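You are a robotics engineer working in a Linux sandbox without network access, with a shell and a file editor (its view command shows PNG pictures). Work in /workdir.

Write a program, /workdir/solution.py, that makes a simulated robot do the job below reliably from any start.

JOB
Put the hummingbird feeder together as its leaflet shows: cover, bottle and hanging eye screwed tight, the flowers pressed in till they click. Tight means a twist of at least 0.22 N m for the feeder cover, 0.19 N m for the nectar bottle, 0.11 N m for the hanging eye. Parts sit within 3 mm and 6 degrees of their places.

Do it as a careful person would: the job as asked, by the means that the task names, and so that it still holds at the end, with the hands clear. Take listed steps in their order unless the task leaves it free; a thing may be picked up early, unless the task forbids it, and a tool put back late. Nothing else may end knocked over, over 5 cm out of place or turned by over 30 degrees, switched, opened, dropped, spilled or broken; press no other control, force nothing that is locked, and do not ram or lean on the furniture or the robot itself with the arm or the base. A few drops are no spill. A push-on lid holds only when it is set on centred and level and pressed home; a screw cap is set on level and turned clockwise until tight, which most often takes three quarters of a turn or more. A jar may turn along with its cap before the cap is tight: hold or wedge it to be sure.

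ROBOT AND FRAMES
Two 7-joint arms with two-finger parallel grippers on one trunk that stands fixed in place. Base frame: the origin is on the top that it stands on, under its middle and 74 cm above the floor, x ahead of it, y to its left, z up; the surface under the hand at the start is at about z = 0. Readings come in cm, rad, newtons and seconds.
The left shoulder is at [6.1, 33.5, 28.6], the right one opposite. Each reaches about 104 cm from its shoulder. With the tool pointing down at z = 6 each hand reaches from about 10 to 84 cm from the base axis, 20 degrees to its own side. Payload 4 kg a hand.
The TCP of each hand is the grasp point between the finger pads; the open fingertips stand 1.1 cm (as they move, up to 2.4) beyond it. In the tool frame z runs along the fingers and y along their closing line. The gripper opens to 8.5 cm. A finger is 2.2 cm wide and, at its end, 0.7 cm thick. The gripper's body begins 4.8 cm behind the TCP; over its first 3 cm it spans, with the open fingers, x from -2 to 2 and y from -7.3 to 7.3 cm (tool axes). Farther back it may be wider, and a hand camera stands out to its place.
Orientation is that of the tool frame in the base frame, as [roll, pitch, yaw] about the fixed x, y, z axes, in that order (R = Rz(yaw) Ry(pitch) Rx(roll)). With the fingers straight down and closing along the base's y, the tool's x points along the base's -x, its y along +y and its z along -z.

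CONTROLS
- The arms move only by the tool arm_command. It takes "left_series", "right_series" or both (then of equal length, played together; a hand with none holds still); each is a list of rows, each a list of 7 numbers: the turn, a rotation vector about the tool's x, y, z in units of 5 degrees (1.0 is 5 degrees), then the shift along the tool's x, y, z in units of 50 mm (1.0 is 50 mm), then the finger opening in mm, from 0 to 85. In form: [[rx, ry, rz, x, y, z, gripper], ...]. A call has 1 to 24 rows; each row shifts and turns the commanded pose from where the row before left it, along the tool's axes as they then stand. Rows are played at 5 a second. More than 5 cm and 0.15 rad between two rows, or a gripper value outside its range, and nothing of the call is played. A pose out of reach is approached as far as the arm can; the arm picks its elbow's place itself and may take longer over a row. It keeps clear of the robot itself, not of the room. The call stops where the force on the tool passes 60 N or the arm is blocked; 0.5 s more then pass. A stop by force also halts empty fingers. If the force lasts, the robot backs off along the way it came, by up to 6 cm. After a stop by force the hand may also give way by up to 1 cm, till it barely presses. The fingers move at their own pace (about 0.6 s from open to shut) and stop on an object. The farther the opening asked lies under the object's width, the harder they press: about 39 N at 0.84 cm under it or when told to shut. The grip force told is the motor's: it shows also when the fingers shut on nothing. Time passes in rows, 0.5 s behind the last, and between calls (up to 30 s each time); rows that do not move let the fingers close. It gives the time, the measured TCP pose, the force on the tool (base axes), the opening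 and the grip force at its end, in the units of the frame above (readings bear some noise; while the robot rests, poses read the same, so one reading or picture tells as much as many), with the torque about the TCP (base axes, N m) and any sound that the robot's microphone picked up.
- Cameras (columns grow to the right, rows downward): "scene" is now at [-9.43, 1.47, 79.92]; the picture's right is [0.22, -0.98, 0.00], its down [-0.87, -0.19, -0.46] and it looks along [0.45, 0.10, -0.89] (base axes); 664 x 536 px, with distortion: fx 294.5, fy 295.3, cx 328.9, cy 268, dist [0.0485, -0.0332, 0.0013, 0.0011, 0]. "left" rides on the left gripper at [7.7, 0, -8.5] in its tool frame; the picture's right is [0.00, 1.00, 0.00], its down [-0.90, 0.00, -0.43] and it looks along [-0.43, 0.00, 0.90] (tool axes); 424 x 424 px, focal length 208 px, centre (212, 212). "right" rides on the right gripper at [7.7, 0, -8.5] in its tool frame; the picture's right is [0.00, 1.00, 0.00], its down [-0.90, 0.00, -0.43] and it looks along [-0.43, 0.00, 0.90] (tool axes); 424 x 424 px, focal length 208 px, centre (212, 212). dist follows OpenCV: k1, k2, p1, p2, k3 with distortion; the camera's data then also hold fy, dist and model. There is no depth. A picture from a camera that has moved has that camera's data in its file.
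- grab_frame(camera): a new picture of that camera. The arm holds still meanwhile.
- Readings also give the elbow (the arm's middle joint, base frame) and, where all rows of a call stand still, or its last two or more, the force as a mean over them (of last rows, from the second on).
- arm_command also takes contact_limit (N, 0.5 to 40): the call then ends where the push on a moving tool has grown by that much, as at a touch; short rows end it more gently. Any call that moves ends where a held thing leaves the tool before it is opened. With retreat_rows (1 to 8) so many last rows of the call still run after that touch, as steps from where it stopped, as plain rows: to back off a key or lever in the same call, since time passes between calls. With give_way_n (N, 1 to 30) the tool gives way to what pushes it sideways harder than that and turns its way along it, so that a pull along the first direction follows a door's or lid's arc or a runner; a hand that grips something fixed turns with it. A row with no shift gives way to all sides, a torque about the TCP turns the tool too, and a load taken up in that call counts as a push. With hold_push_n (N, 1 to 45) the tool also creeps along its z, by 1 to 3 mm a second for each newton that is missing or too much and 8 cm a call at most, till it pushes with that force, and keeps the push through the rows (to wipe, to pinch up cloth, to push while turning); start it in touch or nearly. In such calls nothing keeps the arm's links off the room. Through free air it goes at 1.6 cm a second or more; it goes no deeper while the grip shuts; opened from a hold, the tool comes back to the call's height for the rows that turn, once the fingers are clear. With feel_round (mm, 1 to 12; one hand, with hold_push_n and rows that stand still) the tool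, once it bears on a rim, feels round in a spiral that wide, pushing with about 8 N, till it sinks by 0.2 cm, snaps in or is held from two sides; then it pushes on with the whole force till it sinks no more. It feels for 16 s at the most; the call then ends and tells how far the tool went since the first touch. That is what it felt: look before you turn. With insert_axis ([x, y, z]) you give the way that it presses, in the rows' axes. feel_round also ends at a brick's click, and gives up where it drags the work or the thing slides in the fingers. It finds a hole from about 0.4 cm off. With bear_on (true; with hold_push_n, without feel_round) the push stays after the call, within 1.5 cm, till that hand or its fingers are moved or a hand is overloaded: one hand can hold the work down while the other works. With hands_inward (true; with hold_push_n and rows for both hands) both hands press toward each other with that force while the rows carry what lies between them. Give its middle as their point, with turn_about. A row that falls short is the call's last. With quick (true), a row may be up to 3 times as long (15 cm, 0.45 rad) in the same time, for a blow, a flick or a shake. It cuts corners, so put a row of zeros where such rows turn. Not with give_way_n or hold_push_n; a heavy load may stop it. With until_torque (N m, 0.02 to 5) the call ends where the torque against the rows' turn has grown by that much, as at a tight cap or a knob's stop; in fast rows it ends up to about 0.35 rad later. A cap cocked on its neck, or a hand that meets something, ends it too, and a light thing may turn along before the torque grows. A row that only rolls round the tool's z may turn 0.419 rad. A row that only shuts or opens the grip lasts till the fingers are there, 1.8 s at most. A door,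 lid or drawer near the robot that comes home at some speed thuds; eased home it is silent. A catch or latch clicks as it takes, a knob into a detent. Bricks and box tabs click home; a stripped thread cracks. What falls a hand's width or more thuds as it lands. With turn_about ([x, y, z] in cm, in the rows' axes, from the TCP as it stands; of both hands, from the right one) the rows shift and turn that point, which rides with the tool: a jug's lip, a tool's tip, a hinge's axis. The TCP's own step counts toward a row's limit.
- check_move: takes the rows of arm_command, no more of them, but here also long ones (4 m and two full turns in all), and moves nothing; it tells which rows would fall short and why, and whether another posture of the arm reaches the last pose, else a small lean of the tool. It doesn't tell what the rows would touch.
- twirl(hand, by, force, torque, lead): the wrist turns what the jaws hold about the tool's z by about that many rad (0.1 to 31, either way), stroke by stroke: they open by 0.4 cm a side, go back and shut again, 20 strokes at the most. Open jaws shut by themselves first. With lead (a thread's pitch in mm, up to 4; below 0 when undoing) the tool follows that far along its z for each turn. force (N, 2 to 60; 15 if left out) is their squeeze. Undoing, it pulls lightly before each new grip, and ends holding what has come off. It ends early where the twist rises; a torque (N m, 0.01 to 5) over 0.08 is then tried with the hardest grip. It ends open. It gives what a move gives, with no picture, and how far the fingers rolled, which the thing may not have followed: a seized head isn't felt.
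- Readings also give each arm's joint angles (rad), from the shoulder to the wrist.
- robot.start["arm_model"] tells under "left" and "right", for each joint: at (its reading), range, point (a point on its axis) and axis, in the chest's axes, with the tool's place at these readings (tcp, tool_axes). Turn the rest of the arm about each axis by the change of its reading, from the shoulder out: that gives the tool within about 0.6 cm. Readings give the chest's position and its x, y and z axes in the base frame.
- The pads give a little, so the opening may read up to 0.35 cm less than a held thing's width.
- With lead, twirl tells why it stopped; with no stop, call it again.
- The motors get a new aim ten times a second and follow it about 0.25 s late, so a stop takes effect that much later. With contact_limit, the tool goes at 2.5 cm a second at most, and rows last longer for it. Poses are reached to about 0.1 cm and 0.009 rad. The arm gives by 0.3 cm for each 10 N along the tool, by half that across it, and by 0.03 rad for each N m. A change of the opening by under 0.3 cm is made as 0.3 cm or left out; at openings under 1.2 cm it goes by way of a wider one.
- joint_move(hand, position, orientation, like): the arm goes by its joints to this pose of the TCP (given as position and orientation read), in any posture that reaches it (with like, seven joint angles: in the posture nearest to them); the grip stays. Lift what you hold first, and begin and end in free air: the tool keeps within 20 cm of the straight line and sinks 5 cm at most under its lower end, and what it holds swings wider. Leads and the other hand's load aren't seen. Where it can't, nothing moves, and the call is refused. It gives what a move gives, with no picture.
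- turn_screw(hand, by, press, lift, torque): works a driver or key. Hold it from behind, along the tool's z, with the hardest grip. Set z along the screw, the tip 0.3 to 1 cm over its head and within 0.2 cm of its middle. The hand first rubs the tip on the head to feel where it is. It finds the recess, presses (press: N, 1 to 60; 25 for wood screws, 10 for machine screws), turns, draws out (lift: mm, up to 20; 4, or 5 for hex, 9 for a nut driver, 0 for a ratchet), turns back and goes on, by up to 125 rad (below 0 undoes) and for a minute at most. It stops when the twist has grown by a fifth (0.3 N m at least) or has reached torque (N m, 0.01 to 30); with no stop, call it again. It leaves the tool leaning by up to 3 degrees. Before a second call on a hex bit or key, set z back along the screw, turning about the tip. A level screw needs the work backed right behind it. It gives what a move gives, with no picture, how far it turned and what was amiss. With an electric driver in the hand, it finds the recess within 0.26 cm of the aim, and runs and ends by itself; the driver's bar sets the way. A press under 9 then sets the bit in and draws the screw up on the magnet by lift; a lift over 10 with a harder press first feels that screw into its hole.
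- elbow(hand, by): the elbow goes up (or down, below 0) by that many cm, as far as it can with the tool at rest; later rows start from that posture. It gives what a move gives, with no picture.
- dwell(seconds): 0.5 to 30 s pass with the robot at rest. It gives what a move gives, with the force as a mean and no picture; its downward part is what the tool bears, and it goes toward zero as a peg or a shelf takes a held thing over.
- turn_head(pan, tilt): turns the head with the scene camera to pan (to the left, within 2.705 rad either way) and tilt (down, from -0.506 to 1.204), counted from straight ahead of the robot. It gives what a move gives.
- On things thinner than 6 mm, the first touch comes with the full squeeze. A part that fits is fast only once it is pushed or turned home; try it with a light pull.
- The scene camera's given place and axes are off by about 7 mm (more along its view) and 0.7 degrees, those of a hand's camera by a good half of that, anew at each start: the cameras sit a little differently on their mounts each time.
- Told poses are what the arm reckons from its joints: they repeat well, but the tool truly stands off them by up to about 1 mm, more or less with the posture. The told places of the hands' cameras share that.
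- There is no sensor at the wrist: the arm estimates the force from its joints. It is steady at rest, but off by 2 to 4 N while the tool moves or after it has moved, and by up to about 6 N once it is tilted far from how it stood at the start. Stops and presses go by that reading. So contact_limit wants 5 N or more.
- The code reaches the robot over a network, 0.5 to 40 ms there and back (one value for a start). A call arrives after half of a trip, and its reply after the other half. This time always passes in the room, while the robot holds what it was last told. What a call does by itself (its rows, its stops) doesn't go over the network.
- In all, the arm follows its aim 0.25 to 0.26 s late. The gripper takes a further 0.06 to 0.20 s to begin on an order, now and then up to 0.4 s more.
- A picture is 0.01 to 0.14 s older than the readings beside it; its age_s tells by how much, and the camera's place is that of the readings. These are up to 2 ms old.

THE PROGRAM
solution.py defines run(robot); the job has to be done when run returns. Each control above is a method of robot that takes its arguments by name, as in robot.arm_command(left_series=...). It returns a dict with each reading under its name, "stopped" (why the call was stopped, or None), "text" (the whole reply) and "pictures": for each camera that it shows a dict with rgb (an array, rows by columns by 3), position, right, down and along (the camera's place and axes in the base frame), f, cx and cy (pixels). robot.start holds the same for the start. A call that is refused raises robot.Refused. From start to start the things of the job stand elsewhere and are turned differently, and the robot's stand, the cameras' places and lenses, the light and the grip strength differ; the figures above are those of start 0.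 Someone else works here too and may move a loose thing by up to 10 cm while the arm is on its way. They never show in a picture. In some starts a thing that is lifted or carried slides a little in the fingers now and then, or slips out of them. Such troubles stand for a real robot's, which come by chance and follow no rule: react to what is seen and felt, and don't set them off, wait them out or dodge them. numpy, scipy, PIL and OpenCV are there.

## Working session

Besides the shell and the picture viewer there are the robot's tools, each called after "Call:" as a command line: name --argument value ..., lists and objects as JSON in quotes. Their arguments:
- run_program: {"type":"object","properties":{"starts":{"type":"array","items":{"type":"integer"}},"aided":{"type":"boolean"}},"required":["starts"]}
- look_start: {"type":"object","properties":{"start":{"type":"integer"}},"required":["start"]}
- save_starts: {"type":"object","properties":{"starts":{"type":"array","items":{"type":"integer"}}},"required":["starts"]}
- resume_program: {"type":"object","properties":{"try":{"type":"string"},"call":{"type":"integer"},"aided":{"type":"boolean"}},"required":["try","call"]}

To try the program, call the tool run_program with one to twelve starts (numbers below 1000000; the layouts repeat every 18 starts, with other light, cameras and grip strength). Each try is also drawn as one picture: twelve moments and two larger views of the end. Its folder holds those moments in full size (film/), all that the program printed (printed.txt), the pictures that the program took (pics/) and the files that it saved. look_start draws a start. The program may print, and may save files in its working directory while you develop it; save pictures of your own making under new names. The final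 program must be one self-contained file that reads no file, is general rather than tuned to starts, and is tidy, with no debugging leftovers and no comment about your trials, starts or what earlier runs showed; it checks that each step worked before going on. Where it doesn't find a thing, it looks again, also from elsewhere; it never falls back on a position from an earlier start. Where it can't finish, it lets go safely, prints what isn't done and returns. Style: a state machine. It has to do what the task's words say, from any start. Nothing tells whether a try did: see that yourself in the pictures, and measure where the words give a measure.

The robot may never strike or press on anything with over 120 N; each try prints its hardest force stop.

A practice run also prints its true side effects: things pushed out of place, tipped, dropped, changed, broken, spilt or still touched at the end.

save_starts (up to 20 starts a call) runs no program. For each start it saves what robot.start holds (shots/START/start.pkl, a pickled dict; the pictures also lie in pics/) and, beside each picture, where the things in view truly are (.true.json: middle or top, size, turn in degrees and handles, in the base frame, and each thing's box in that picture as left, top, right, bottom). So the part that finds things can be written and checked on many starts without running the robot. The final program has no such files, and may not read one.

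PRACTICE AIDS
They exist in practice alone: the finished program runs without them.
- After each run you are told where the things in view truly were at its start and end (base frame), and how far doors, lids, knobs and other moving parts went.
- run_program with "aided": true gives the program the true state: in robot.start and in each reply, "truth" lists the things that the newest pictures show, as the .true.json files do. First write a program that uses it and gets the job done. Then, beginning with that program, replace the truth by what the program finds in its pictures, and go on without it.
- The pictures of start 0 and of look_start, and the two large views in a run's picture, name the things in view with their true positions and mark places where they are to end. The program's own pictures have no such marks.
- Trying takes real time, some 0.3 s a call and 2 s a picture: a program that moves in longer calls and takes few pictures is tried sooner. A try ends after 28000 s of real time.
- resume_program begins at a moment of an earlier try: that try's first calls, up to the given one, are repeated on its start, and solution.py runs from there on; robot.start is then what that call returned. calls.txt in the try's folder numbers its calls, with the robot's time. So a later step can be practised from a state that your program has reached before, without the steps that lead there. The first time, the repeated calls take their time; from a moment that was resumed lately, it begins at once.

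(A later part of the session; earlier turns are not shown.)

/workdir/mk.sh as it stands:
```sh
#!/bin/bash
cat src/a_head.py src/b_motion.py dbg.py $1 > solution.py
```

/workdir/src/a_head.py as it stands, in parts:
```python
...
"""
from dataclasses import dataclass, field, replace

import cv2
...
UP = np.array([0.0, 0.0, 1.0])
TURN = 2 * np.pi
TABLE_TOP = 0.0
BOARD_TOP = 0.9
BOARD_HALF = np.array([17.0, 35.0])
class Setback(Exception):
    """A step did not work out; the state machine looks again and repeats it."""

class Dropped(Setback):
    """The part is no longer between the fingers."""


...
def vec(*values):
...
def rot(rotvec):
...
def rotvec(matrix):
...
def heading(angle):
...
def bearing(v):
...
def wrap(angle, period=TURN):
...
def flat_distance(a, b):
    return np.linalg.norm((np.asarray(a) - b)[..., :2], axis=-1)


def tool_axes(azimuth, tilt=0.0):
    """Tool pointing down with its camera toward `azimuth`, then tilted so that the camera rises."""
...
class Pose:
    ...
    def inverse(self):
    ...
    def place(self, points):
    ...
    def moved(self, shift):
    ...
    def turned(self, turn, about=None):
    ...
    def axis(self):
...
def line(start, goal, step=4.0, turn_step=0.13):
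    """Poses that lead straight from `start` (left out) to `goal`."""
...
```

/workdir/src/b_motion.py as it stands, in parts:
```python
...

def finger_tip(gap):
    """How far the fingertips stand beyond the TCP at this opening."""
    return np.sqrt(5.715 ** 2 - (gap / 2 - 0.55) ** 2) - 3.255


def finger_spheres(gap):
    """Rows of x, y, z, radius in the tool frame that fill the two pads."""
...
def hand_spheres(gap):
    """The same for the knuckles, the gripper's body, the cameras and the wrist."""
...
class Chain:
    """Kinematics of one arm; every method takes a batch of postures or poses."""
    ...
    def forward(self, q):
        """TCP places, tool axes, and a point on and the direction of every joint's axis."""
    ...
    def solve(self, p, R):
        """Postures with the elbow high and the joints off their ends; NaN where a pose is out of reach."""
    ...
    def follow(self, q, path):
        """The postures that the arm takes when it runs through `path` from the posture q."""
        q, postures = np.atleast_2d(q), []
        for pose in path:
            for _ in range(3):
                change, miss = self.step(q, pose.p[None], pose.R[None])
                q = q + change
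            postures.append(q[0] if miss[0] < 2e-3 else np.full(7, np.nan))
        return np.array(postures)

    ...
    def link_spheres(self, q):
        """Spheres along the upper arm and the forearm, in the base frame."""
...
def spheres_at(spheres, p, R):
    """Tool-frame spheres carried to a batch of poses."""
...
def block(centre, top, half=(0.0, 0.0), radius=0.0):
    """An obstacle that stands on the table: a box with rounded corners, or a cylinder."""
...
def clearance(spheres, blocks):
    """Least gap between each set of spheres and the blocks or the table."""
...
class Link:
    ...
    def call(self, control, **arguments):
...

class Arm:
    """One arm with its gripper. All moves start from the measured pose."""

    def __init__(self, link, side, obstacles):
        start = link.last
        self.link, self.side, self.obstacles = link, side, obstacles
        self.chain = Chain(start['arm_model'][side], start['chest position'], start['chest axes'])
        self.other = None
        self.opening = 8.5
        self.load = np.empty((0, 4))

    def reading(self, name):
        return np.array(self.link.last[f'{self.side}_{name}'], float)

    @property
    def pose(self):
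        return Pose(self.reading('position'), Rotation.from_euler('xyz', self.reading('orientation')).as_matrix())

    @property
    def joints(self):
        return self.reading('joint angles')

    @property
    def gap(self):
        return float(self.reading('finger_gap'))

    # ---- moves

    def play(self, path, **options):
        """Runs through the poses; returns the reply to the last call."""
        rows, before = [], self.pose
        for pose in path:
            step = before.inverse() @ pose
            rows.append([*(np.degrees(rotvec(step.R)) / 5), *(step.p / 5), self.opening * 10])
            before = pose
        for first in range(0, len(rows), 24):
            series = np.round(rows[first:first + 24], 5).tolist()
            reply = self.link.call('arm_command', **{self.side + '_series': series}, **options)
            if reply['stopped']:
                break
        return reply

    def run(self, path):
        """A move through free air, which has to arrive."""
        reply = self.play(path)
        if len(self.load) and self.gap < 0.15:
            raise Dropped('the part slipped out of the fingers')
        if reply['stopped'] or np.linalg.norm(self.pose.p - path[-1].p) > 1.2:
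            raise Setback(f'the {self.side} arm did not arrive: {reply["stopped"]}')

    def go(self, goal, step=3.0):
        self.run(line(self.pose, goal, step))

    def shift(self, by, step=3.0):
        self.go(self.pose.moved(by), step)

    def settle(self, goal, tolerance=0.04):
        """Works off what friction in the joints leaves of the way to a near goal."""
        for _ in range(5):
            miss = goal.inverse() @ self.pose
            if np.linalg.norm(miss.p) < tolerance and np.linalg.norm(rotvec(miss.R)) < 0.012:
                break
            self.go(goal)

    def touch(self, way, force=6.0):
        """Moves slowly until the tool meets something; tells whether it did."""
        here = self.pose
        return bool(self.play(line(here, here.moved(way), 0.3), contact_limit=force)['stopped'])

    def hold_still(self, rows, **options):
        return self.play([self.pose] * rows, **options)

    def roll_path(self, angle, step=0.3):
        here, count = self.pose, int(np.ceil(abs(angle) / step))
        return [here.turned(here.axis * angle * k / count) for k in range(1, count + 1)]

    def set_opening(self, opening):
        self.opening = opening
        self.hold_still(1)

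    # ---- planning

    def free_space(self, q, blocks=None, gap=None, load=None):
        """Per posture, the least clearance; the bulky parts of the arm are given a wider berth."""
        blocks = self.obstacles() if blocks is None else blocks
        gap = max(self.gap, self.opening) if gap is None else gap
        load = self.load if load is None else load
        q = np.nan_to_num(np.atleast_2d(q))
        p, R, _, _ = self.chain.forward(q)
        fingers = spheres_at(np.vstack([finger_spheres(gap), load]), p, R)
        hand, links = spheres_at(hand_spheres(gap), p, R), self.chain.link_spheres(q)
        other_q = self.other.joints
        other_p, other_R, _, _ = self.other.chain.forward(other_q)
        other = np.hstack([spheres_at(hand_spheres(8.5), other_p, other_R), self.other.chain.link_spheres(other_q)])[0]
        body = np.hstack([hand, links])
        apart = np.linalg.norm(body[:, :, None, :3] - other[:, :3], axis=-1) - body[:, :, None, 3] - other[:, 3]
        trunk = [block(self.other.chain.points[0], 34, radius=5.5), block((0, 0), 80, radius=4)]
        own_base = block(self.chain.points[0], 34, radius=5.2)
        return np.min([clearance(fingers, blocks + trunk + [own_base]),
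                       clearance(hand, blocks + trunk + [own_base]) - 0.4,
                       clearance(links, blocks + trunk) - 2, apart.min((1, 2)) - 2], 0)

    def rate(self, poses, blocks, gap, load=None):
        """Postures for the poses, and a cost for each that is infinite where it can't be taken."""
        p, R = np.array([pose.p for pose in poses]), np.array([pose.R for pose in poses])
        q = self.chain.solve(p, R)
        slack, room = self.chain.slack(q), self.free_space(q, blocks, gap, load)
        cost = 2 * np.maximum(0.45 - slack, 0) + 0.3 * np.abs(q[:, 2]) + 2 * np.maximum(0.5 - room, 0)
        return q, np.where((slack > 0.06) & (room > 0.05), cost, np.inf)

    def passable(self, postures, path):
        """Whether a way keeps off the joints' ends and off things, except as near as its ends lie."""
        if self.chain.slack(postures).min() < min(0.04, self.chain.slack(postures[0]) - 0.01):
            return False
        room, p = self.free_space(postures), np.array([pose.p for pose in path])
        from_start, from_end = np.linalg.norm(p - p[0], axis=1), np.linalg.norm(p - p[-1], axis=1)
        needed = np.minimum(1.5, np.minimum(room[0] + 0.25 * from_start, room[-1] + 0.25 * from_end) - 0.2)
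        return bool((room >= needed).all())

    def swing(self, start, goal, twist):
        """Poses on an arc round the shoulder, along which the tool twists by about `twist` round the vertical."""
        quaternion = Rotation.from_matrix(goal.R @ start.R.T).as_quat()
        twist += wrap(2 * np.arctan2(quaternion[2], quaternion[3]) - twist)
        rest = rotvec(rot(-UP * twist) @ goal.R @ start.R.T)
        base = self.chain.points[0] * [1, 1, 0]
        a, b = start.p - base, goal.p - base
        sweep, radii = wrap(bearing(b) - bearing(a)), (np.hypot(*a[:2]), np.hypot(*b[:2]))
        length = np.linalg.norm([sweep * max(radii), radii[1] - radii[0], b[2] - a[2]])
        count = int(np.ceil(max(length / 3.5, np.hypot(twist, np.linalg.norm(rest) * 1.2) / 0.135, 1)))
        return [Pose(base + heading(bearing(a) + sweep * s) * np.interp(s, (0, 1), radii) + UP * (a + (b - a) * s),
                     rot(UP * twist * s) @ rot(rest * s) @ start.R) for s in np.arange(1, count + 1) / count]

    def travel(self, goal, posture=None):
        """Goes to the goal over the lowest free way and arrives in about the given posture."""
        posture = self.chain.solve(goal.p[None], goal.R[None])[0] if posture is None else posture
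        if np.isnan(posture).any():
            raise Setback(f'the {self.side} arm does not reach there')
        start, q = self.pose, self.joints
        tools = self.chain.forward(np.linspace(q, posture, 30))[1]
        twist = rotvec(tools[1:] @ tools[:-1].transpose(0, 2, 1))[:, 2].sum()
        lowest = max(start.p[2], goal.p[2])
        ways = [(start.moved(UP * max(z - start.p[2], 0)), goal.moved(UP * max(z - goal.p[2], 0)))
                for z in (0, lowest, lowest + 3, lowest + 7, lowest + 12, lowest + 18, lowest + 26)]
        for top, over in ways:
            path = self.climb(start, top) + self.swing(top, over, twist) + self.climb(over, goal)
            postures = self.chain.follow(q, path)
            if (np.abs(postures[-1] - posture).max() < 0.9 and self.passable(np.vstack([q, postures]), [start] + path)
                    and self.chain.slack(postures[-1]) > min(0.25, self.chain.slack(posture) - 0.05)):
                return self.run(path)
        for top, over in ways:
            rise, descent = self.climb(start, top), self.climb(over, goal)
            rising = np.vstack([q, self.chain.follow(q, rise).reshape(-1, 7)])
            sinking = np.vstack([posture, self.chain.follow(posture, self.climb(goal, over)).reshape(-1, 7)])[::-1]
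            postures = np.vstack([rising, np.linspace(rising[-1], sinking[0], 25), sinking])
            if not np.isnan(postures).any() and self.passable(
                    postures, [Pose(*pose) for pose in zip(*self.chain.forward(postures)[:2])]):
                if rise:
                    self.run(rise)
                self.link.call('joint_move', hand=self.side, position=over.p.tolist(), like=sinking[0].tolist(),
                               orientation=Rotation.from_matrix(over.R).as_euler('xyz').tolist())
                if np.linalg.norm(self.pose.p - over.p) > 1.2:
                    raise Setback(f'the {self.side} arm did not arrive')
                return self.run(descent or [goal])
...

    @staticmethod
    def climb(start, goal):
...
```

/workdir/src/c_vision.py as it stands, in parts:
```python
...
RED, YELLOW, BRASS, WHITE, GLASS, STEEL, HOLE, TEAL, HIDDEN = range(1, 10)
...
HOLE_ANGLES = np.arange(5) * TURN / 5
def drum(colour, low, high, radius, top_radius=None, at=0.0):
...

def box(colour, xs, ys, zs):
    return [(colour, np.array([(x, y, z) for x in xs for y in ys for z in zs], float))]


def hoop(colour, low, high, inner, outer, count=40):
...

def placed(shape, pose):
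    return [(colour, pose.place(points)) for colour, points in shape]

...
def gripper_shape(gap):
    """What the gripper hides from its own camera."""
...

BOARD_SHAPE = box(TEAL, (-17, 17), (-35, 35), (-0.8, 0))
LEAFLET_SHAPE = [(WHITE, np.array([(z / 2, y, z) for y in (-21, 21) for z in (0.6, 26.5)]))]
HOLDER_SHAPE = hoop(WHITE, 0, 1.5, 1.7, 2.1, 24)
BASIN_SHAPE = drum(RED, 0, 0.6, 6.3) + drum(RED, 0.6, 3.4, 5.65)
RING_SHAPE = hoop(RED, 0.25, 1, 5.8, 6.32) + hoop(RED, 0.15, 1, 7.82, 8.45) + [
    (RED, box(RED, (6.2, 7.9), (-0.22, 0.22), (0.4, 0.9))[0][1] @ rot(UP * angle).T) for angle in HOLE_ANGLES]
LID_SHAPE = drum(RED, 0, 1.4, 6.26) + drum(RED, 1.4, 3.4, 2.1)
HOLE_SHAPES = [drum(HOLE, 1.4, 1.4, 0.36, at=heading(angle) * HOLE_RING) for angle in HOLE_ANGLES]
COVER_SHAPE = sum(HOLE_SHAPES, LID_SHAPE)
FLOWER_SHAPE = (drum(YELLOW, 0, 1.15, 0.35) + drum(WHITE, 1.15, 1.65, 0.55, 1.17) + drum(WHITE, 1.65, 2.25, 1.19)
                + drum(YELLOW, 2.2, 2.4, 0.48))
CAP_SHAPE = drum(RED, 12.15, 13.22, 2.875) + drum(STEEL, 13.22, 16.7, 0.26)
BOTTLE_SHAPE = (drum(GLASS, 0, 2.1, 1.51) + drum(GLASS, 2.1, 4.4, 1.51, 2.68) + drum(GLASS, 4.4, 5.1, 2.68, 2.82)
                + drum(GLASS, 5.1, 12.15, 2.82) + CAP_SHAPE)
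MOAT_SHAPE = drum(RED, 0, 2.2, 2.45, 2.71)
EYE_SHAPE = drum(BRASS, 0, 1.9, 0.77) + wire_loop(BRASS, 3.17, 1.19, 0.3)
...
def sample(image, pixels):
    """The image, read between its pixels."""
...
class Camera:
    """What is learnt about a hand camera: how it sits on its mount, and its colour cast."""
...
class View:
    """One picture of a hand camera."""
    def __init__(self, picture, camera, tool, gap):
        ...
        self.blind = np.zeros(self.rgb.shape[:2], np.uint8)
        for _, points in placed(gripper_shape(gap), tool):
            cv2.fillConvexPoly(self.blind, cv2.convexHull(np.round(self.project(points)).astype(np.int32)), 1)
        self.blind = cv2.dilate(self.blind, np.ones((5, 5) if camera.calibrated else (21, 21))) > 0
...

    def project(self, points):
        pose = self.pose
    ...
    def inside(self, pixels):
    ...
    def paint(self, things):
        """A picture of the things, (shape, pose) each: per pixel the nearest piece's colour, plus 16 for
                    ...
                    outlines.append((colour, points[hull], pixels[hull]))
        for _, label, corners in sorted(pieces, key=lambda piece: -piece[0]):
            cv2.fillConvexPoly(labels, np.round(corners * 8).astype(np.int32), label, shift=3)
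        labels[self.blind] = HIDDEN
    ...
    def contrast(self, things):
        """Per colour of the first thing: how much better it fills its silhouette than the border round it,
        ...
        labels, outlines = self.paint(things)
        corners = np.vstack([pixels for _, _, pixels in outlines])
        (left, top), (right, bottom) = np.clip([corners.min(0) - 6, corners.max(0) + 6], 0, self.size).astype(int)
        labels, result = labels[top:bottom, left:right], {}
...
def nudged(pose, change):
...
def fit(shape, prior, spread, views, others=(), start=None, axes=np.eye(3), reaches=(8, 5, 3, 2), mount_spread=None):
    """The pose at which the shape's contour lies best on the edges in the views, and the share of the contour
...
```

```bash
cd /workdir; python3 - <<'E'
s=open('src/c_vision.py').read()
s=s.replace("""drum(GLASS, 0, 2.1, 1.51) + drum(GLASS, 2.1, 4.4, 1.51, 2.68) + drum(GLASS, 4.4, 5.1, 2.68, 2.82)
                + drum(GLASS, 5.1, 12.15, 2.82)""","""drum(GLASS, 0, 2.2, 1.52) + drum(GLASS, 2.2, 3.9, 1.52, 2.66) + drum(GLASS, 3.9, 4.6, 2.66, 2.82)
                + drum(GLASS, 4.6, 12.15, 2.82)""")
s=s.replace("HOLDER_SHAPE = hoop(WHITE, 0, 1.5, 1.7, 2.1, 24)\n","HOLDER_SHAPE = hoop(WHITE, 1.2, 1.5, 1.7, 2.1, 24)\nSLEEVE_SHAPE = hoop(WHITE, 1.1, 1.3, 0.42, 0.92, 12)\n")
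s=s.replace("""RING_SHAPE = hoop(RED, 0.25, 1, 5.8, 6.32) + hoop(RED, 0.15, 1, 7.82, 8.45) + [
    (RED, box(RED, (6.2, 7.9), (-0.22, 0.22), (0.4, 0.9))[0][1] @ rot(UP * angle).T) for angle in HOLE_ANGLES]
""","""HOOPS_SHAPE = hoop(RED, 0.25, 1, 5.8, 6.32) + hoop(RED, 0.15, 1, 7.82, 8.45)
RING_SHAPE = HOOPS_SHAPE + [(RED, corners((6.2, 7.9), (-0.22, 0.22), (0.4, 0.9)) @ rot(UP * angle).T)
                            for angle in HOLE_ANGLES]
""")
s=s.replace('''def box(colour, xs, ys, zs):
    return [(colour, np.array([(x, y, z) for x in xs for y in ys for z in zs], float))]
''','''def corners(xs, ys, zs):
    return np.array([(x, y, z) for x in xs for y in ys for z in zs], float)
''')
s=s.replace("BOARD_SHAPE = box(TEAL, (-17, 17), (-35, 35), (-0.8, 0))","BOARD_SHAPE = [(TEAL, corners((-17, 17), (-35, 35), (-0.8, 0)))]")
a=s.index("def placed("); b=s.index("BOARD_SHAPE =")
s=s[:a]+'''def shifted(shape, by):
    return [(colour, points + by) for colour, points in shape]


def gripper_pieces(gap):
    """Convex sets of points, in the tool frame, that cover what the gripper hides from its own camera."""
    tip, y = finger_tip(gap), gap / 2
    pad = corners((-1.15, 1.15), (y, y + 1.4), (tip - 0.6, tip - 3.9))
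    knuckle = corners((-1.4, 1.4), (y, y + 3.1), (tip - 4.3, tip - 5.6))
    link, root = corners((-2, 2), (y - 0.4, y + 1.2), (tip - 3, tip - 4.2)), corners((-2, 2), (0.6, 6.6), (-6, -8))
    side = [np.vstack([corners((-1.1, 1.1), (y, y + 0.8), (tip,)), pad]), np.vstack([pad[1::2], knuckle]),
            np.vstack([link, knuckle, root])]
    body = np.vstack([corners((-2, 2), (-2.2, 2.2), (-4.6,)), corners((-3, 3), (-4.2, 4.2), (-6.5, -8))])
    return side + [points * [1, -1, 1] for points in side] + [body]


'''+s[b:]
s=s.replace("""        for _, points in placed(gripper_shape(gap), tool):
            cv2.fillConvexPoly(self.blind, cv2.convexHull(np.round(self.project(points)).astype(np.int32)), 1)""",
"""        for points in gripper_pieces(gap):
            cv2.fillConvexPoly(self.blind, cv2.convexHull(np.int32(self.project(tool.place(points)))), 1)""")
s=s.replace("for _, label, corners in sorted(","for _, label, polygon in sorted(").replace("np.round(corners * 8)","np.round(polygon * 8)")
s=s.replace("""        corners = np.vstack([pixels for _, _, pixels in outlines])
        (left, top), (right, bottom) = np.clip([corners.min(0) - 6, corners.max(0) + 6], 0, self.size).astype(int)""",
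"""        extent = np.vstack([pixels for _, _, pixels in outlines])
        (left, top), (right, bottom) = np.clip([extent.min(0) - 6, extent.max(0) + 6], 0, self.size).astype(int)""")
s=s.replace('''    def project(self, points):''','''    def carried_to(self, tool):
        """The same camera with the hand at another pose, to tell what would be in sight from there."""
        view = copy(self)
        view.tool, view.told = tool, tool @ self.tool.inverse() @ self.told
        return view

    def project(self, points):''')
open('src/c_vision.py','w').write(s)

s=open('src/a_head.py').read()
s=s.replace("from dataclasses import dataclass, field, replace\n","from collections import Counter\nfrom copy import copy\nfrom dataclasses import dataclass, replace\nfrom enum import Enum\n")
s=s.replace('''class Dropped(Setback):
    """The part is no longer between the fingers."""
''','''class NoWay(Setback):
    """The arm finds no free way to a pose; it has not moved."""
''')
open('src/a_head.py','w').write(s)

s=open('src/b_motion.py').read()
a=s.index("class Arm:")
s=s[:a]+'''class Arm:
    """One arm with its gripper and camera. All moves start from the measured pose."""

    def __init__(self, link, side, obstacles):
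        start, outward = link.last, 1 if side == 'left' else -1
        self.link, self.side, self.obstacles = link, side, obstacles
        self.chain = Chain(start['arm_model'][side], start['chest position'], start['chest axes'])
        self.parking = Pose(vec(23, 58 * outward, 32), tool_axes(np.pi + 0.3 * outward))
        self.parked_posture = self.chain.solve(self.parking.p[None], self.parking.R[None])[0]
        self.camera = Camera()
        self.other = None
        self.opening = 8.5
        self.load = NO_LOAD

    def reading(self, name):
        return np.array(self.link.last[f'{self.side}_{name}'], float)

    @property
    def pose(self):
        return Pose(self.reading('position'), Rotation.from_euler('xyz', self.reading('orientation')).as_matrix())

    @property
    def joints(self):
        return self.reading('joint angles')

    @property
    def gap(self):
        return float(self.reading('finger_gap'))

    @property
    def is_parked(self):
        return np.linalg.norm(self.pose.p - self.parking.p) < 3

    def look(self):
        picture = self.link.call('grab_frame', camera=self.side)['pictures'][self.side]
        return View(picture, self.camera, self.pose, self.gap)

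    # ---- moves

    def play(self, path, **options):
        """Runs through the poses; returns the reply to the last call."""
        rows, before = [], self.pose
        for pose in path:
            step = before.inverse() @ pose
            rows.append([*(np.degrees(rotvec(step.R)) / 5), *(step.p / 5), self.opening * 10])
            before = pose
        for first in range(0, len(rows), 24):
            series = np.round(rows[first:first + 24], 5).tolist()
            reply = self.link.call('arm_command', **{self.side + '_series': series}, **options)
            if reply['stopped']:
                break
        if len(self.load) and self.gap < 0.2:
            raise Setback('the part slipped out of the fingers')
        return reply

    def run(self, path):
        """A move through free air, which has to arrive."""
        reply = self.play(path)
        if reply['stopped'] or np.linalg.norm(self.pose.p - path[-1].p) > 1.2:
            raise Setback(f'the {self.side} arm did not arrive: {reply["stopped"]}')

    def go(self, goal, step=2.5):
        self.run(line(self.pose, goal, step))

    def shift(self, by, step=2.5):
        self.go(self.pose.moved(by), step)

    def settle(self, goal, tolerance=0.04):
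        """Goes to a near goal and works off what friction in the joints leaves of the way."""
        for gain in (1, 1, 0.7, 0.5, 0.5, 0.5):
            here = self.pose
            miss = np.r_[goal.p - here.p, rotvec(goal.R @ here.R.T)]
            if np.linalg.norm(miss * [1, 1, 0.5, 4, 4, 4]) < tolerance:
                break
            self.go(nudged(here, gain * miss), 1.5)

    def touch(self, goal, force=6.0, step=0.25):
        """Moves slowly toward the goal until the tool meets something; tells whether it did."""
        return bool(self.play(line(self.pose, goal, step), contact_limit=force)['stopped'])

    def hold_still(self, rows, **options):
        return self.play([self.pose] * rows, **options)

    def ease_off(self, force):
        """Takes back what the arm has given under a downward push."""
        self.play([self.pose.moved(UP * force * (0.015 + 0.013 * self.pose.axis[2] ** 2))])

    def set_opening(self, opening):
        self.opening = opening
        self.hold_still(1)

    def roll_path(self, angle):
        here, count = self.pose, int(np.ceil(abs(angle) / 0.3))
        return [here.turned(here.axis * angle * k / count) for k in range(1, count + 1)]

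    def roll_room(self, angle, blocks):
        """How much of a roll round the tool's axis the joints and the things about allow."""
        path = self.roll_path(angle)
        postures = self.chain.follow(self.joints, path)
        free = self.chain.slack(postures) > min(0.15, self.chain.slack(self.joints))
        free &= self.free_space(postures, blocks) > 0
        return angle * np.cumprod(free).mean()

    # ---- planning

    def free_space(self, q, blocks, gap=None, load=None, other_q=None):
        """Per posture, the least clearance; the bulky parts of the arm are given a wider berth."""
        gap = max(self.gap, self.opening) if gap is None else gap
        load = self.load if load is None else load
        other_q = self.other.joints if other_q is None else other_q
        q = np.nan_to_num(np.atleast_2d(q))
        p, R, _, _ = self.chain.forward(q)
        fingers = spheres_at(np.vstack([finger_spheres(gap), load]), p, R)
        hand, links = spheres_at(hand_spheres(gap), p, R), self.chain.link_spheres(q)
        other_p, other_R, _, _ = self.other.chain.forward(other_q)
        other = np.hstack([spheres_at(hand_spheres(8.5), other_p, other_R), self.other.chain.link_spheres(other_q)])[0]
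        body = np.hstack([hand, links])
        apart = np.linalg.norm(body[:, :, None, :3] - other[:, :3], axis=-1) - body[:, :, None, 3] - other[:, 3]
        trunk = [block(self.other.chain.points[0], 34, radius=5.5), block((0, 0), 80, radius=4)]
        own_base = block(self.chain.points[0], 34, radius=5.2)
        return np.min([clearance(fingers, blocks + trunk + [own_base]),
                       clearance(hand, blocks + trunk + [own_base]) - 0.4,
                       clearance(links, blocks + trunk) - 2, apart.min((1, 2)) - 2], 0)

    def rate(self, poses, blocks, gap, load=NO_LOAD):
        """For each pose a cost that is infinite where it can't be taken, with the other arm parked."""
        p, R = np.array([pose.p for pose in poses]), np.array([pose.R for pose in poses])
        cost = np.full(len(poses), np.inf)
        free = clearance(spheres_at(np.vstack([finger_spheres(gap), hand_spheres(gap)]), p, R), blocks) > 0.05
        if free.any():
            q = self.chain.solve(p[free], R[free])
            slack, room = self.chain.slack(q), self.free_space(q, blocks, gap, load, self.other.parked_posture)
            effort = 2 * np.maximum(0.45 - slack, 0) + 0.3 * np.abs(q[:, 2]) + 2 * np.maximum(0.5 - room, 0)
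            cost[free] = np.where((slack > 0.08) & (room > 0.05), effort, np.inf)
        return cost

    def passable(self, postures):
        """Whether a way keeps off the joints' ends and off things, except as near as its ends lie."""
        if self.chain.slack(postures).min() < min(0.04, self.chain.slack(postures[0]) - 0.01):
            return False
        room, (p, R, _, _) = self.free_space(postures, self.obstacles()), self.chain.forward(postures)
        ends = [room[k] + 0.2 * np.linalg.norm(p - p[k], axis=1) for k in (0, -1)]
        return bool((room >= np.minimum(1.5, np.minimum(*ends) - 0.2)).all())

    def swing(self, start, goal, twist):
        """Poses on an arc round the shoulder, along which the tool twists by about `twist` round the vertical."""
        quaternion = Rotation.from_matrix(goal.R @ start.R.T).as_quat()
        twist += wrap(2 * np.arctan2(quaternion[2], quaternion[3]) - twist)
        rest = rotvec(rot(-UP * twist) @ goal.R @ start.R.T)
        base = self.chain.points[0] * [1, 1, 0]
        a, b = start.p - base, goal.p - base
        sweep, radii = wrap(bearing(b) - bearing(a)), (np.hypot(*a[:2]), np.hypot(*b[:2]))
        length = np.linalg.norm([sweep * max(radii), radii[1] - radii[0], b[2] - a[2]])
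        count = int(np.ceil(max(length / 3.5, np.hypot(twist, np.linalg.norm(rest) * 1.2) / 0.135, 1)))
        return [Pose(base + heading(bearing(a) + sweep * s) * np.interp(s, (0, 1), radii) + UP * (a + (b - a) * s),
                     rot(UP * twist * s) @ rot(rest * s) @ start.R) for s in np.arange(1, count + 1) / count]

    def exits(self, pose, level):
        """Ways from the pose up to a level: straight, or first away from the shoulder or back along the tool."""
        outward = heading(bearing(pose.p - self.chain.points[0]))
        for first in (0 * UP, 9 * outward + 2 * UP, -6 * pose.axis, 16 * outward + 4 * UP):
            turning = pose.moved(first)
            top = turning.moved(UP * max(level - turning.p[2], 0))
            yield top, line(pose, turning, 3.0)[:99 * first.any()] + line(turning, top, 3.0)[:99 * (level > turning.p[2])]

    def travel(self, goal, then=()):
        """Goes to the goal over a low free way, and arrives in a posture from which it can go on through `then`."""
        posture = self.chain.solve(goal.p[None], goal.R[None])[0]
        if np.isnan(posture).any():
            raise NoWay(f'the {self.side} arm does not reach there')
        start, q, onward = self.pose, self.joints, [pose for pair in zip([goal, *then], then) for pose in line(*pair)]
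        lowest, by_joints = max(start.p[2], goal.p[2]), []
        for level in (0, lowest, lowest + 3, lowest + 7, lowest + 12, lowest + 18, lowest + 26):
            risings = [(top, path, np.vstack([q, self.chain.follow(q, path)])) for top, path in self.exits(start, level)]
            sinkings = [(top, ([goal] + path)[-2::-1], np.vstack([posture, self.chain.follow(posture, path)])[::-1])
                        for top, path in self.exits(goal, level)]
            for top, rise, rising in [way for way in risings if self.passable(way[2])]:
                for over, descent, sinking in [way for way in sinkings if self.passable(way[2])]:
                    between = np.linspace(rising[-1], sinking[0], 30)
                    tools = self.chain.forward(between)[1]
                    twist = rotvec(tools[1:] @ tools[:-1].transpose(0, 2, 1))[:, 2].sum()
                    path = self.swing(top, over, twist) + descent
                    postures = np.vstack([rising, self.chain.follow(rising[-1], path)])
                    if self.passable(postures) and self.can_go_on(postures[-1], posture, onward):
                        return self.run(rise + path)
                    by_joints.append((rise, over, descent, sinking[0], np.vstack([rising, between, sinking])))
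        for rise, over, descent, like, postures in by_joints:
            if self.passable(postures):
                if rise:
                    self.run(rise)
                self.link.call('joint_move', hand=self.side, position=over.p.tolist(), like=like.tolist(),
                               orientation=Rotation.from_matrix(over.R).as_euler('xyz').tolist())
                if np.linalg.norm(self.pose.p - over.p) > 1.2:
                    raise Setback(f'the {self.side} arm did not arrive')
                return self.run(descent or [goal])
        raise NoWay(f'no free way for the {self.side} arm')

    def can_go_on(self, q, best, onward):
        """Whether the posture q serves about as well as the best one for the poses that follow."""
        postures = np.vstack([q, self.chain.follow(q, onward)])
        return (np.abs(q - best).max() < 0.9 and self.chain.slack(q) > min(0.25, self.chain.slack(best) - 0.05)
                and self.chain.slack(postures).min() > 0.06
                and clearance(self.chain.link_spheres(postures), self.obstacles()).min() > 1)

    def park(self):
        if not self.is_parked:
            self.travel(self.parking)


'''
s=s.replace('''        q, postures = np.atleast_2d(q), []
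        for pose in path:
            for _ in range(3):
                change, miss = self.step(q, pose.p[None], pose.R[None])
                q = q + change
            postures.append(q[0] if miss[0] < 2e-3 else np.full(7, np.nan))
        return np.array(postures)''','''        q, postures = np.atleast_2d(q), np.full((len(path), 7), np.nan)
        for k, pose in enumerate(path):
            for _ in range(3):
                change, miss = self.step(q, pose.p[None], pose.R[None])
                q = q + change
            if not miss[0] < 2e-3 or (q < self.low - 0.02).any() or (q > self.high + 0.02).any():
                break
            postures[k] = q[0]
        return postures''')
s=s.replace("def finger_tip(gap):","NO_LOAD = np.empty((0, 4))\n\n\ndef finger_tip(gap):")
open('src/b_motion.py','w').write(s)
E
cat > src/d_finding.py <<'E'
# ---------------------------------------------------------------- the parts

@dataclass
class Rest:
    """A way in which a part can lie: its lean, a point on its axis and that point's height over the support,
    the inner and outer radius of the patch of colour that it then shows, and the turns worth trying."""
    lean: float
    anchor: float
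    height: float
    band: tuple
    turns: np.ndarray = (0.0,)

    def pose(self, spot, support, turn):
        R = rot(UP * turn) @ rot([self.lean, 0, 0])
        return Pose(vec(*spot[:2], support + self.height) - R[:, 2] * self.anchor, R)


FIFTH_ROUND = np.arange(8) * TURN / 40
ALL_ROUND = np.arange(24) * TURN / 24


@dataclass(eq=False)
class Grasp:
    """A way to hold a part: at `height` on its axis, with the tool tilted from that axis and rolled round it.
    The point held lies `depth` behind the fingertips, `aside` of the pads' middle and `outward` of the axis."""
    height: float
    width: float
    opening: float
    tilt: float
    depth: float
    aside: float = 0.0
    cost: float = 0.0
    rolls: np.ndarray = tuple(ALL_ROUND)
    outward: float = 0.0

    def tool(self, roll):
        """The tool's pose in the part's frame."""
        R = tool_axes(roll, self.tilt)
        return Pose(UP * self.height + R @ [self.aside, self.outward, self.depth - finger_tip(self.width)], R)


def both_ways(height, width, opening, *ways):
    """Grasps from rows of tilt, depth, aside and cost, with the camera on the high side or on the low side."""
    return [Grasp(height, width, opening, sign * tilt, depth, sign * aside, cost + 0.1 * (sign < 0))
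            for tilt, depth, aside, cost in ways for sign in ((1, -1) if tilt else (1,))]


@dataclass(eq=False)
class Kind:
    """A kind of part. `profile` holds the top and the radius of each of its sections."""
    name: str
    shape: list
    colour: int
    profile: list
    rests: list
    grasps: list = ()
    least_score: float = 0.35

    @property
    def length(self):
        return self.profile[-1][0]

    @property
    def radius(self):
        return max(radius for _, radius in self.profile)

    @property
    def rims(self):
        """Points on the part's outside, in its own frame."""
        lows = [0] + [top for top, _ in self.profile]
        return np.vstack([heading(ALL_ROUND[::2]) * radius + UP * z for low, (top, radius) in zip(lows, self.profile)
                          for z in np.linspace(low, top, 2 + int((top - low) / 4))])


BASIN = Kind('nectar basin', BASIN_SHAPE, RED, [(0.6, 6.3), (3.4, 5.7)], [Rest(0, 2, 2, (0, 6.3))])
RING = Kind('perch ring', RING_SHAPE, RED, [(1, 8.5)], [Rest(0, 0.7, 0.7, (5.7, 8.5), FIFTH_ROUND)],
            [Grasp(0.6, 0.72, 1.4, 0, 0.25, rolls=HOLE_ANGLES + TURN / 10 + side * np.pi / 2, outward=side * 8.15)
             for side in (1, -1)])
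COVER = Kind('feeder cover', COVER_SHAPE, RED, [(1.4, 6.25), (3.4, 2.1)], [Rest(0, 1.2, 1.2, (0, 6.3), FIFTH_ROUND)],
             both_ways(2.6, 4.2, 6, (0, 0.85, 0, 0), (0.35, 0.6, 0.3, 2)))
FLOWER = Kind('flower', FLOWER_SHAPE, YELLOW, [(1.15, 0.35), (2.4, 1.25)],
              [Rest(0, 2.3, 2.3, (0, 0.6)), Rest(np.pi / 2, 0.6, 1.2, (0, 0.6), ALL_ROUND),
               Rest(np.pi, 0.5, 1.9, (0, 0.6))],
              both_ways(1.98, 2.45, 3.7, (0, 0.45, 0, 0), (0.3, 0.45, 0.3, 0.3), (0.55, 0.45, 0.5, 0.6),
                        (0.8, 0.4, 0.6, 1), (0.85, 0.35, -0.2, 1.5), (1.1, 0.45, 0, 1.5), (1.35, 0.6, 0, 2),
                        (1.57, 0.7, 0, 2), (1.95, 0.5, 0.2, 2.5), (2.35, 0.3, 0, 3)), 0.3)
BOTTLE = Kind('nectar bottle', BOTTLE_SHAPE, RED, [(2.2, 1.55), (13.25, 2.88), (16.7, 0.3)],
              [Rest(0, 13, 13, (0, 2.9)), Rest(np.pi / 2, 12.65, 2.85, (0, 1.2), ALL_ROUND)],
              both_ways(12.65, 5.75, 7.6, (0, 1.8, 0, 0))
              + [grasp for height, cost in ((8.2, 1), (6.6, 1.2), (10, 1.4)) for grasp in both_ways(
                  height, 5.65, 7.2, (1.1, 0.9, 0, cost), (1.33, 0.9, 0, cost + 0.1), (1.57, 0.9, 0, cost + 0.2))
                 + both_ways(height, 5.65, 7.2, (1.9, 0.9, 0, cost + 0.8))], 0.17)
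MOAT = Kind('ant moat', MOAT_SHAPE, RED, [(2.2, 2.7)],
            [Rest(0, 1.6, 1.6, (0, 2.7)), Rest(1.48, 1.1, 2.6, (0, 2), ALL_ROUND), Rest(np.pi, 1.1, 1.1, (0, 2.7))],
            both_ways(1.5, 5.35, 6.8, (0, 0.9, 0, 0), (0.35, 0.8, 0.2, 0.4), (0.75, 0.7, 0.3, 1), (1.0, 0.7, 0.3, 1.5),
                      (1.57, 0.9, 0, 2), (2.35, 0.6, 0, 2.5)))
EYE = Kind('hanging eye', EYE_SHAPE, BRASS, [(1.9, 0.8), (4.8, 1.5)],
           [Rest(0, 2.4, 2.4, (0, 1.5), ALL_ROUND[:12]), Rest(1.76, 2.4, 0.7, (0, 2), ALL_ROUND)],
           [Grasp(3.3, 0.63, 4.2, tilt, 0.9 - abs(tilt), cost=abs(tilt), rolls=(0, np.pi)) for tilt in (0, 0.4, -0.4)]
           + both_ways(0.8, 1.58, 3.2, (1.57, 0.6, 0, 1), (1.4, 0.45, -0.1, 1.1), (1.76, 0.6, 0, 1.2),
                       (1.57, 0.4, 0, 1.5), (2.0, 0.35, 0, 2)), 0.42)
HOLDER = Kind('holder', HOLDER_SHAPE, WHITE, [(1.5, 2.1)], [Rest(0, 1.5, 1.5, (1.6, 2.2))], least_score=0.15)
SLEEVE = Kind('sleeve', SLEEVE_SHAPE, WHITE, [(1.3, 0.95)], [Rest(0, 1.3, 1.3, (0, 0.9))], least_score=0.15)


@dataclass(eq=False)
class Part:
    kind: Kind
    pose: Pose
    score: float = 0.0

    @property
    def middle(self):
        return self.pose.place(UP * self.kind.length / 2)

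    @property
    def thing(self):
        return self.kind.shape, self.pose

    @property
    def blocks(self):
        """Upright cylinders that cover the part."""
        blocks, low, slope = [], 0, np.sin(self.pose.lean)
        for top, radius in self.kind.profile:
            steps = np.linspace(low, top, 2 + int((top - low) * slope / radius))
            blocks += [block(point, point[2] + radius * slope, radius=radius) for point in self.pose.place(np.outer(steps, UP))]
            low = top
        return blocks


# ---------------------------------------------------------------- finding things

def mosaic(views, colour, xs, ys, height, known=()):
    """How well the level plane at this height matches the colour, where no known thing hides it."""
    grid = np.stack([*np.meshgrid(xs, ys, indexing='ij'), np.full((len(xs), len(ys)), height)], -1)
    total, count = np.zeros((2, len(xs), len(ys)))
    for view in views:
        pixels = view.project(grid)
        hidden = cv2.dilate((view.paint(known)[0] > 0).astype(np.float32), np.ones((3, 3)))
        seen = view.inside(pixels) * (1 - sample(hidden, pixels))
        total, count = total + seen * sample(view.colours[colour], pixels), count + seen
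    return total / np.maximum(count, 1)


def spots(views, colour, band, height, area, known):
    """The places at which a round patch or a band of the colour stands out, the clearest first."""
    cell = 0.25
    xs, ys = (np.arange(low, high, cell) for low, high in zip(*area))
    steps = np.arange(-int((band[1] + 1.6) / cell), int((band[1] + 1.6) / cell) + 1) * cell
    radii = np.hypot(*np.meshgrid(steps, steps))
    patch = (radii >= band[0]) & (radii <= band[1])
    border = ((radii > band[1] + 0.5) & (radii < band[1] + 1.6)) | (radii < band[0] - 0.7)
    response = cv2.filter2D(mosaic(views, colour, xs, ys, height, known), -1,
                            patch / patch.sum() - border / border.sum(), borderType=cv2.BORDER_CONSTANT)
    peaks = np.argwhere((response >= cv2.dilate(response, np.ones((9, 9)))) & (response > 0.06))
    return [vec(xs[i], ys[j]) for i, j in sorted(peaks, key=lambda peak: -response[tuple(peak)])]


def clearest(views, part, count):
    """The views that show most of the part."""
    def worth(view):
        pixels = view.project(part.pose.place(part.kind.rims))
        columns, rows = np.clip(pixels, 0, view.size - 1).astype(int).T
        return np.mean(view.inside(pixels) & ~view.blind[rows, columns]) ** 2 / np.linalg.norm(view.pose.p - part.middle)
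    return [view for view in sorted(views, key=worth, reverse=True)[:count] if worth(view) > 0.003]


def likeness(thing, views, others=()):
    """How well the views show the thing's colours where they should be: 1 is perfect."""
    results = [view.contrast([thing, *others]) for view in views]
    means = [np.average([result[colour][0] for result in results if colour in result],
                        weights=[result[colour][1] for result in results if colour in result])
             for colour in {colour for result in results for colour in result}]
    return (np.mean(means) + np.min(means)) / 2 if means else 0.0


class Table:
    """The board, what is fixed on it, and the zones round it that the arms keep out of."""

    def __init__(self, views):
        xs, ys = np.arange(0, 75, 0.25), np.arange(-50, 75, 0.25)
        teal = mosaic(views, TEAL, xs, ys, BOARD_TOP)
        inner, outer = (cv2.boxFilter(teal, -1, tuple((8 * (BOARD_HALF[::-1] + rim) + 1).astype(int)), normalize=False,
                                      borderType=cv2.BORDER_CONSTANT) for rim in (0, 1))
        i, j = np.unravel_index((2 * inner - outer).argmax(), teal.shape)
        self.board, share = fit(BOARD_SHAPE, Pose(vec(xs[i], ys[j], BOARD_TOP), np.eye(3)), [1, 1, *[1e-3] * 4], views)
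        if share < 0.05:
            raise Setback('the board is not in sight')
        self.leaflet, _ = fit(LEAFLET_SHAPE, self.board.moved(vec(17.7, 0, -BOARD_TOP)), [0.1, 3, *[1e-3] * 4], views,
                              reaches=(30, 20, 10, 5, 3))
        self.holder = Part(HOLDER, self.board.moved(vec(11.5, -30, 0)))
        self.sleeves = [Part(SLEEVE, self.board.moved(vec(-7.05, 12.5 + 5 * k, 0))) for k in range(5)]
        x, y = self.board.p[:2]
        self.surroundings = [block((x, y + 50), 11.5, (19, 13.3)), block((x + 8, y - 47), 4.5, (12, 11)),
                             block((x - 11.9, y - 44), 3.3, (4.6, 6.5))]
        self.surroundings += [block(self.leaflet.p + [z / 2 + 10, 0, 0], z + 3, (10, 21)) for z in range(0, 27, 3)]
        self.blocks = self.surroundings + [block((x, y), BOARD_TOP, BOARD_HALF), block((x + 2.5, y - 31), 2.5, radius=0.3)]

    def support(self, point):
        return BOARD_TOP if (np.abs(point[:2] - self.board.p[:2]) < BOARD_HALF).all() else TABLE_TOP

    def is_open(self, spot):
        return clearance(np.array([[*spot[:2], 1.0, 0.0]]), self.surroundings) > 0


def measure(part, views, table, others=(), reaches=(8, 5, 3, 2)):
    """Fits the part near its pose; it is taken to rest flat wherever the pictures agree with that."""
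    kind = part.kind
    rest = min(kind.rests, key=lambda rest: abs(rest.lean - part.pose.lean))
    shape, to_anchor = shifted(kind.shape, -UP * rest.anchor), Pose(UP * rest.anchor, np.eye(3))
    start = part.pose @ to_anchor
    across = np.cross(UP, start.axis) if 0.5 < rest.lean < 2.5 else start.R[:, 0]
    flat = rest.pose(start.p, table.support(start.p), bearing(across)) @ to_anchor
    tipping = 0.02 if kind is FLOWER else 0.2
    loose, share = fit(shape, flat, [2, 2, 0.6, tipping, tipping, 0.5], views, others, start, reaches=reaches)
    flat = Pose(vec(*loose.p[:2], table.support(loose.p) + rest.height), flat.R)
    firm, firm_share = fit(shape, flat, [2, 2, 0.03, 0.005, 0.005, 0.5], views, others, loose, reaches=(4, 3, 2))
    pose, share = (firm, firm_share) if firm_share > share - 0.08 else (loose, share)
    pose = pose @ to_anchor.inverse()
    return Part(kind, pose, likeness((kind.shape, pose), views, others) * (0.5 + share / 2))


def search(kind, views, table, known, area, count=6):
    """The parts of this kind that the views show in the area, the clearest first."""
    found, scenery = [], [part.thing for part in known] + [(LEAFLET_SHAPE, table.leaflet)]
    for rest in kind.rests:
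        height = rest.height + 0.6 + 0.5 * kind.radius * np.sin(rest.lean)
        for spot in list(filter(table.is_open, spots(views, kind.colour, rest.band, height, area, scenery)))[:count]:
            guesses = [Part(kind, rest.pose(spot, table.support(spot), turn)) for turn in rest.turns]
            near = clearest(views, guesses[0], 3)
            others = [part.thing for part in known if flat_distance(part.middle, spot[None]) < 22]
            guesses.sort(key=lambda guess: -likeness(guess.thing, near[:2], others))
            found += [measure(guess, near, table, others) for guess in guesses[:2] if near]
    found = sorted((part for part in found if part.score > kind.least_score),
                   key=lambda part: 0.03 * part.pose.lean - part.score)
    return [part for k, part in enumerate(found)
            if all(flat_distance(part.middle, better.middle) > 1.5 * kind.radius for better in found[:k])]


def around(point, reach):
    return point[:2] - reach, point[:2] + reach


E
sed -i 's/return np.linalg.norm((np.asarray(a) - b)\[..., :2\], axis=-1)/return np.linalg.norm(a[..., :2] - b[..., :2], axis=-1)/' src/a_head.py
sed -i 's/flat_distance(part.middle, spot\[None\])/flat_distance(part.middle, spot)/' src/d_finding.py
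python3 t10.py 0 1 7 11 | cut -c1-330
```

```text
0 board [-0.   -0.08] leaflet [-0.44 -0.14] | rin 0.72(e0.2) | cov | bas 0.90(e0.1) x0.73 | bot 0.43(e0.2) | moa 0.66(e0.3) | flo 0.73(e0.0) 0.71(e0.1) 0.68(e0.1) 0.59(e0.1) | eye 0.70(e0.1) 6s
1 board [ 0.02 -0.13] leaflet [-0.38 -0.13] | rin 0.74(e0.2) | cov 0.72(e0.1) | bas 0.90(e0.1) | bot 0.43(e0.1) | moa 0.84(e0.2) | flo 0.66(e0.1) 0.59(e0.1) 0.55(e0.1) 0.53(e0.1) 0.43(e0.6 L179/0) | eye 0.56(e0.1) 7s
7 board [-0.08  0.  ] leaflet [-0.54 -0.09] | rin 0.75(e0.1) | cov 0.82(e0.1) | bas 0.91(e0.1) | bot 0.43(e0.2) | moa 0.87(e0.1) | flo 0.70(e0.0) 0.65(e0.1) 0.56(e0.1) | eye 0.67(e0.1) 6s
11 board [0.01 0.05] leaflet [-0.28 -0.1 ] | rin 0.73(e0.1) | cov 0.79(e0.0) | bas 0.90(e0.0) | bot 0.42(e0.2) | moa 0.87(e0.0) | flo 0.75(e0.9) 0.58(e0.1) 0.56(e0.1) | eye 0.71(e0.6 L102/88) x0.43 6s
```

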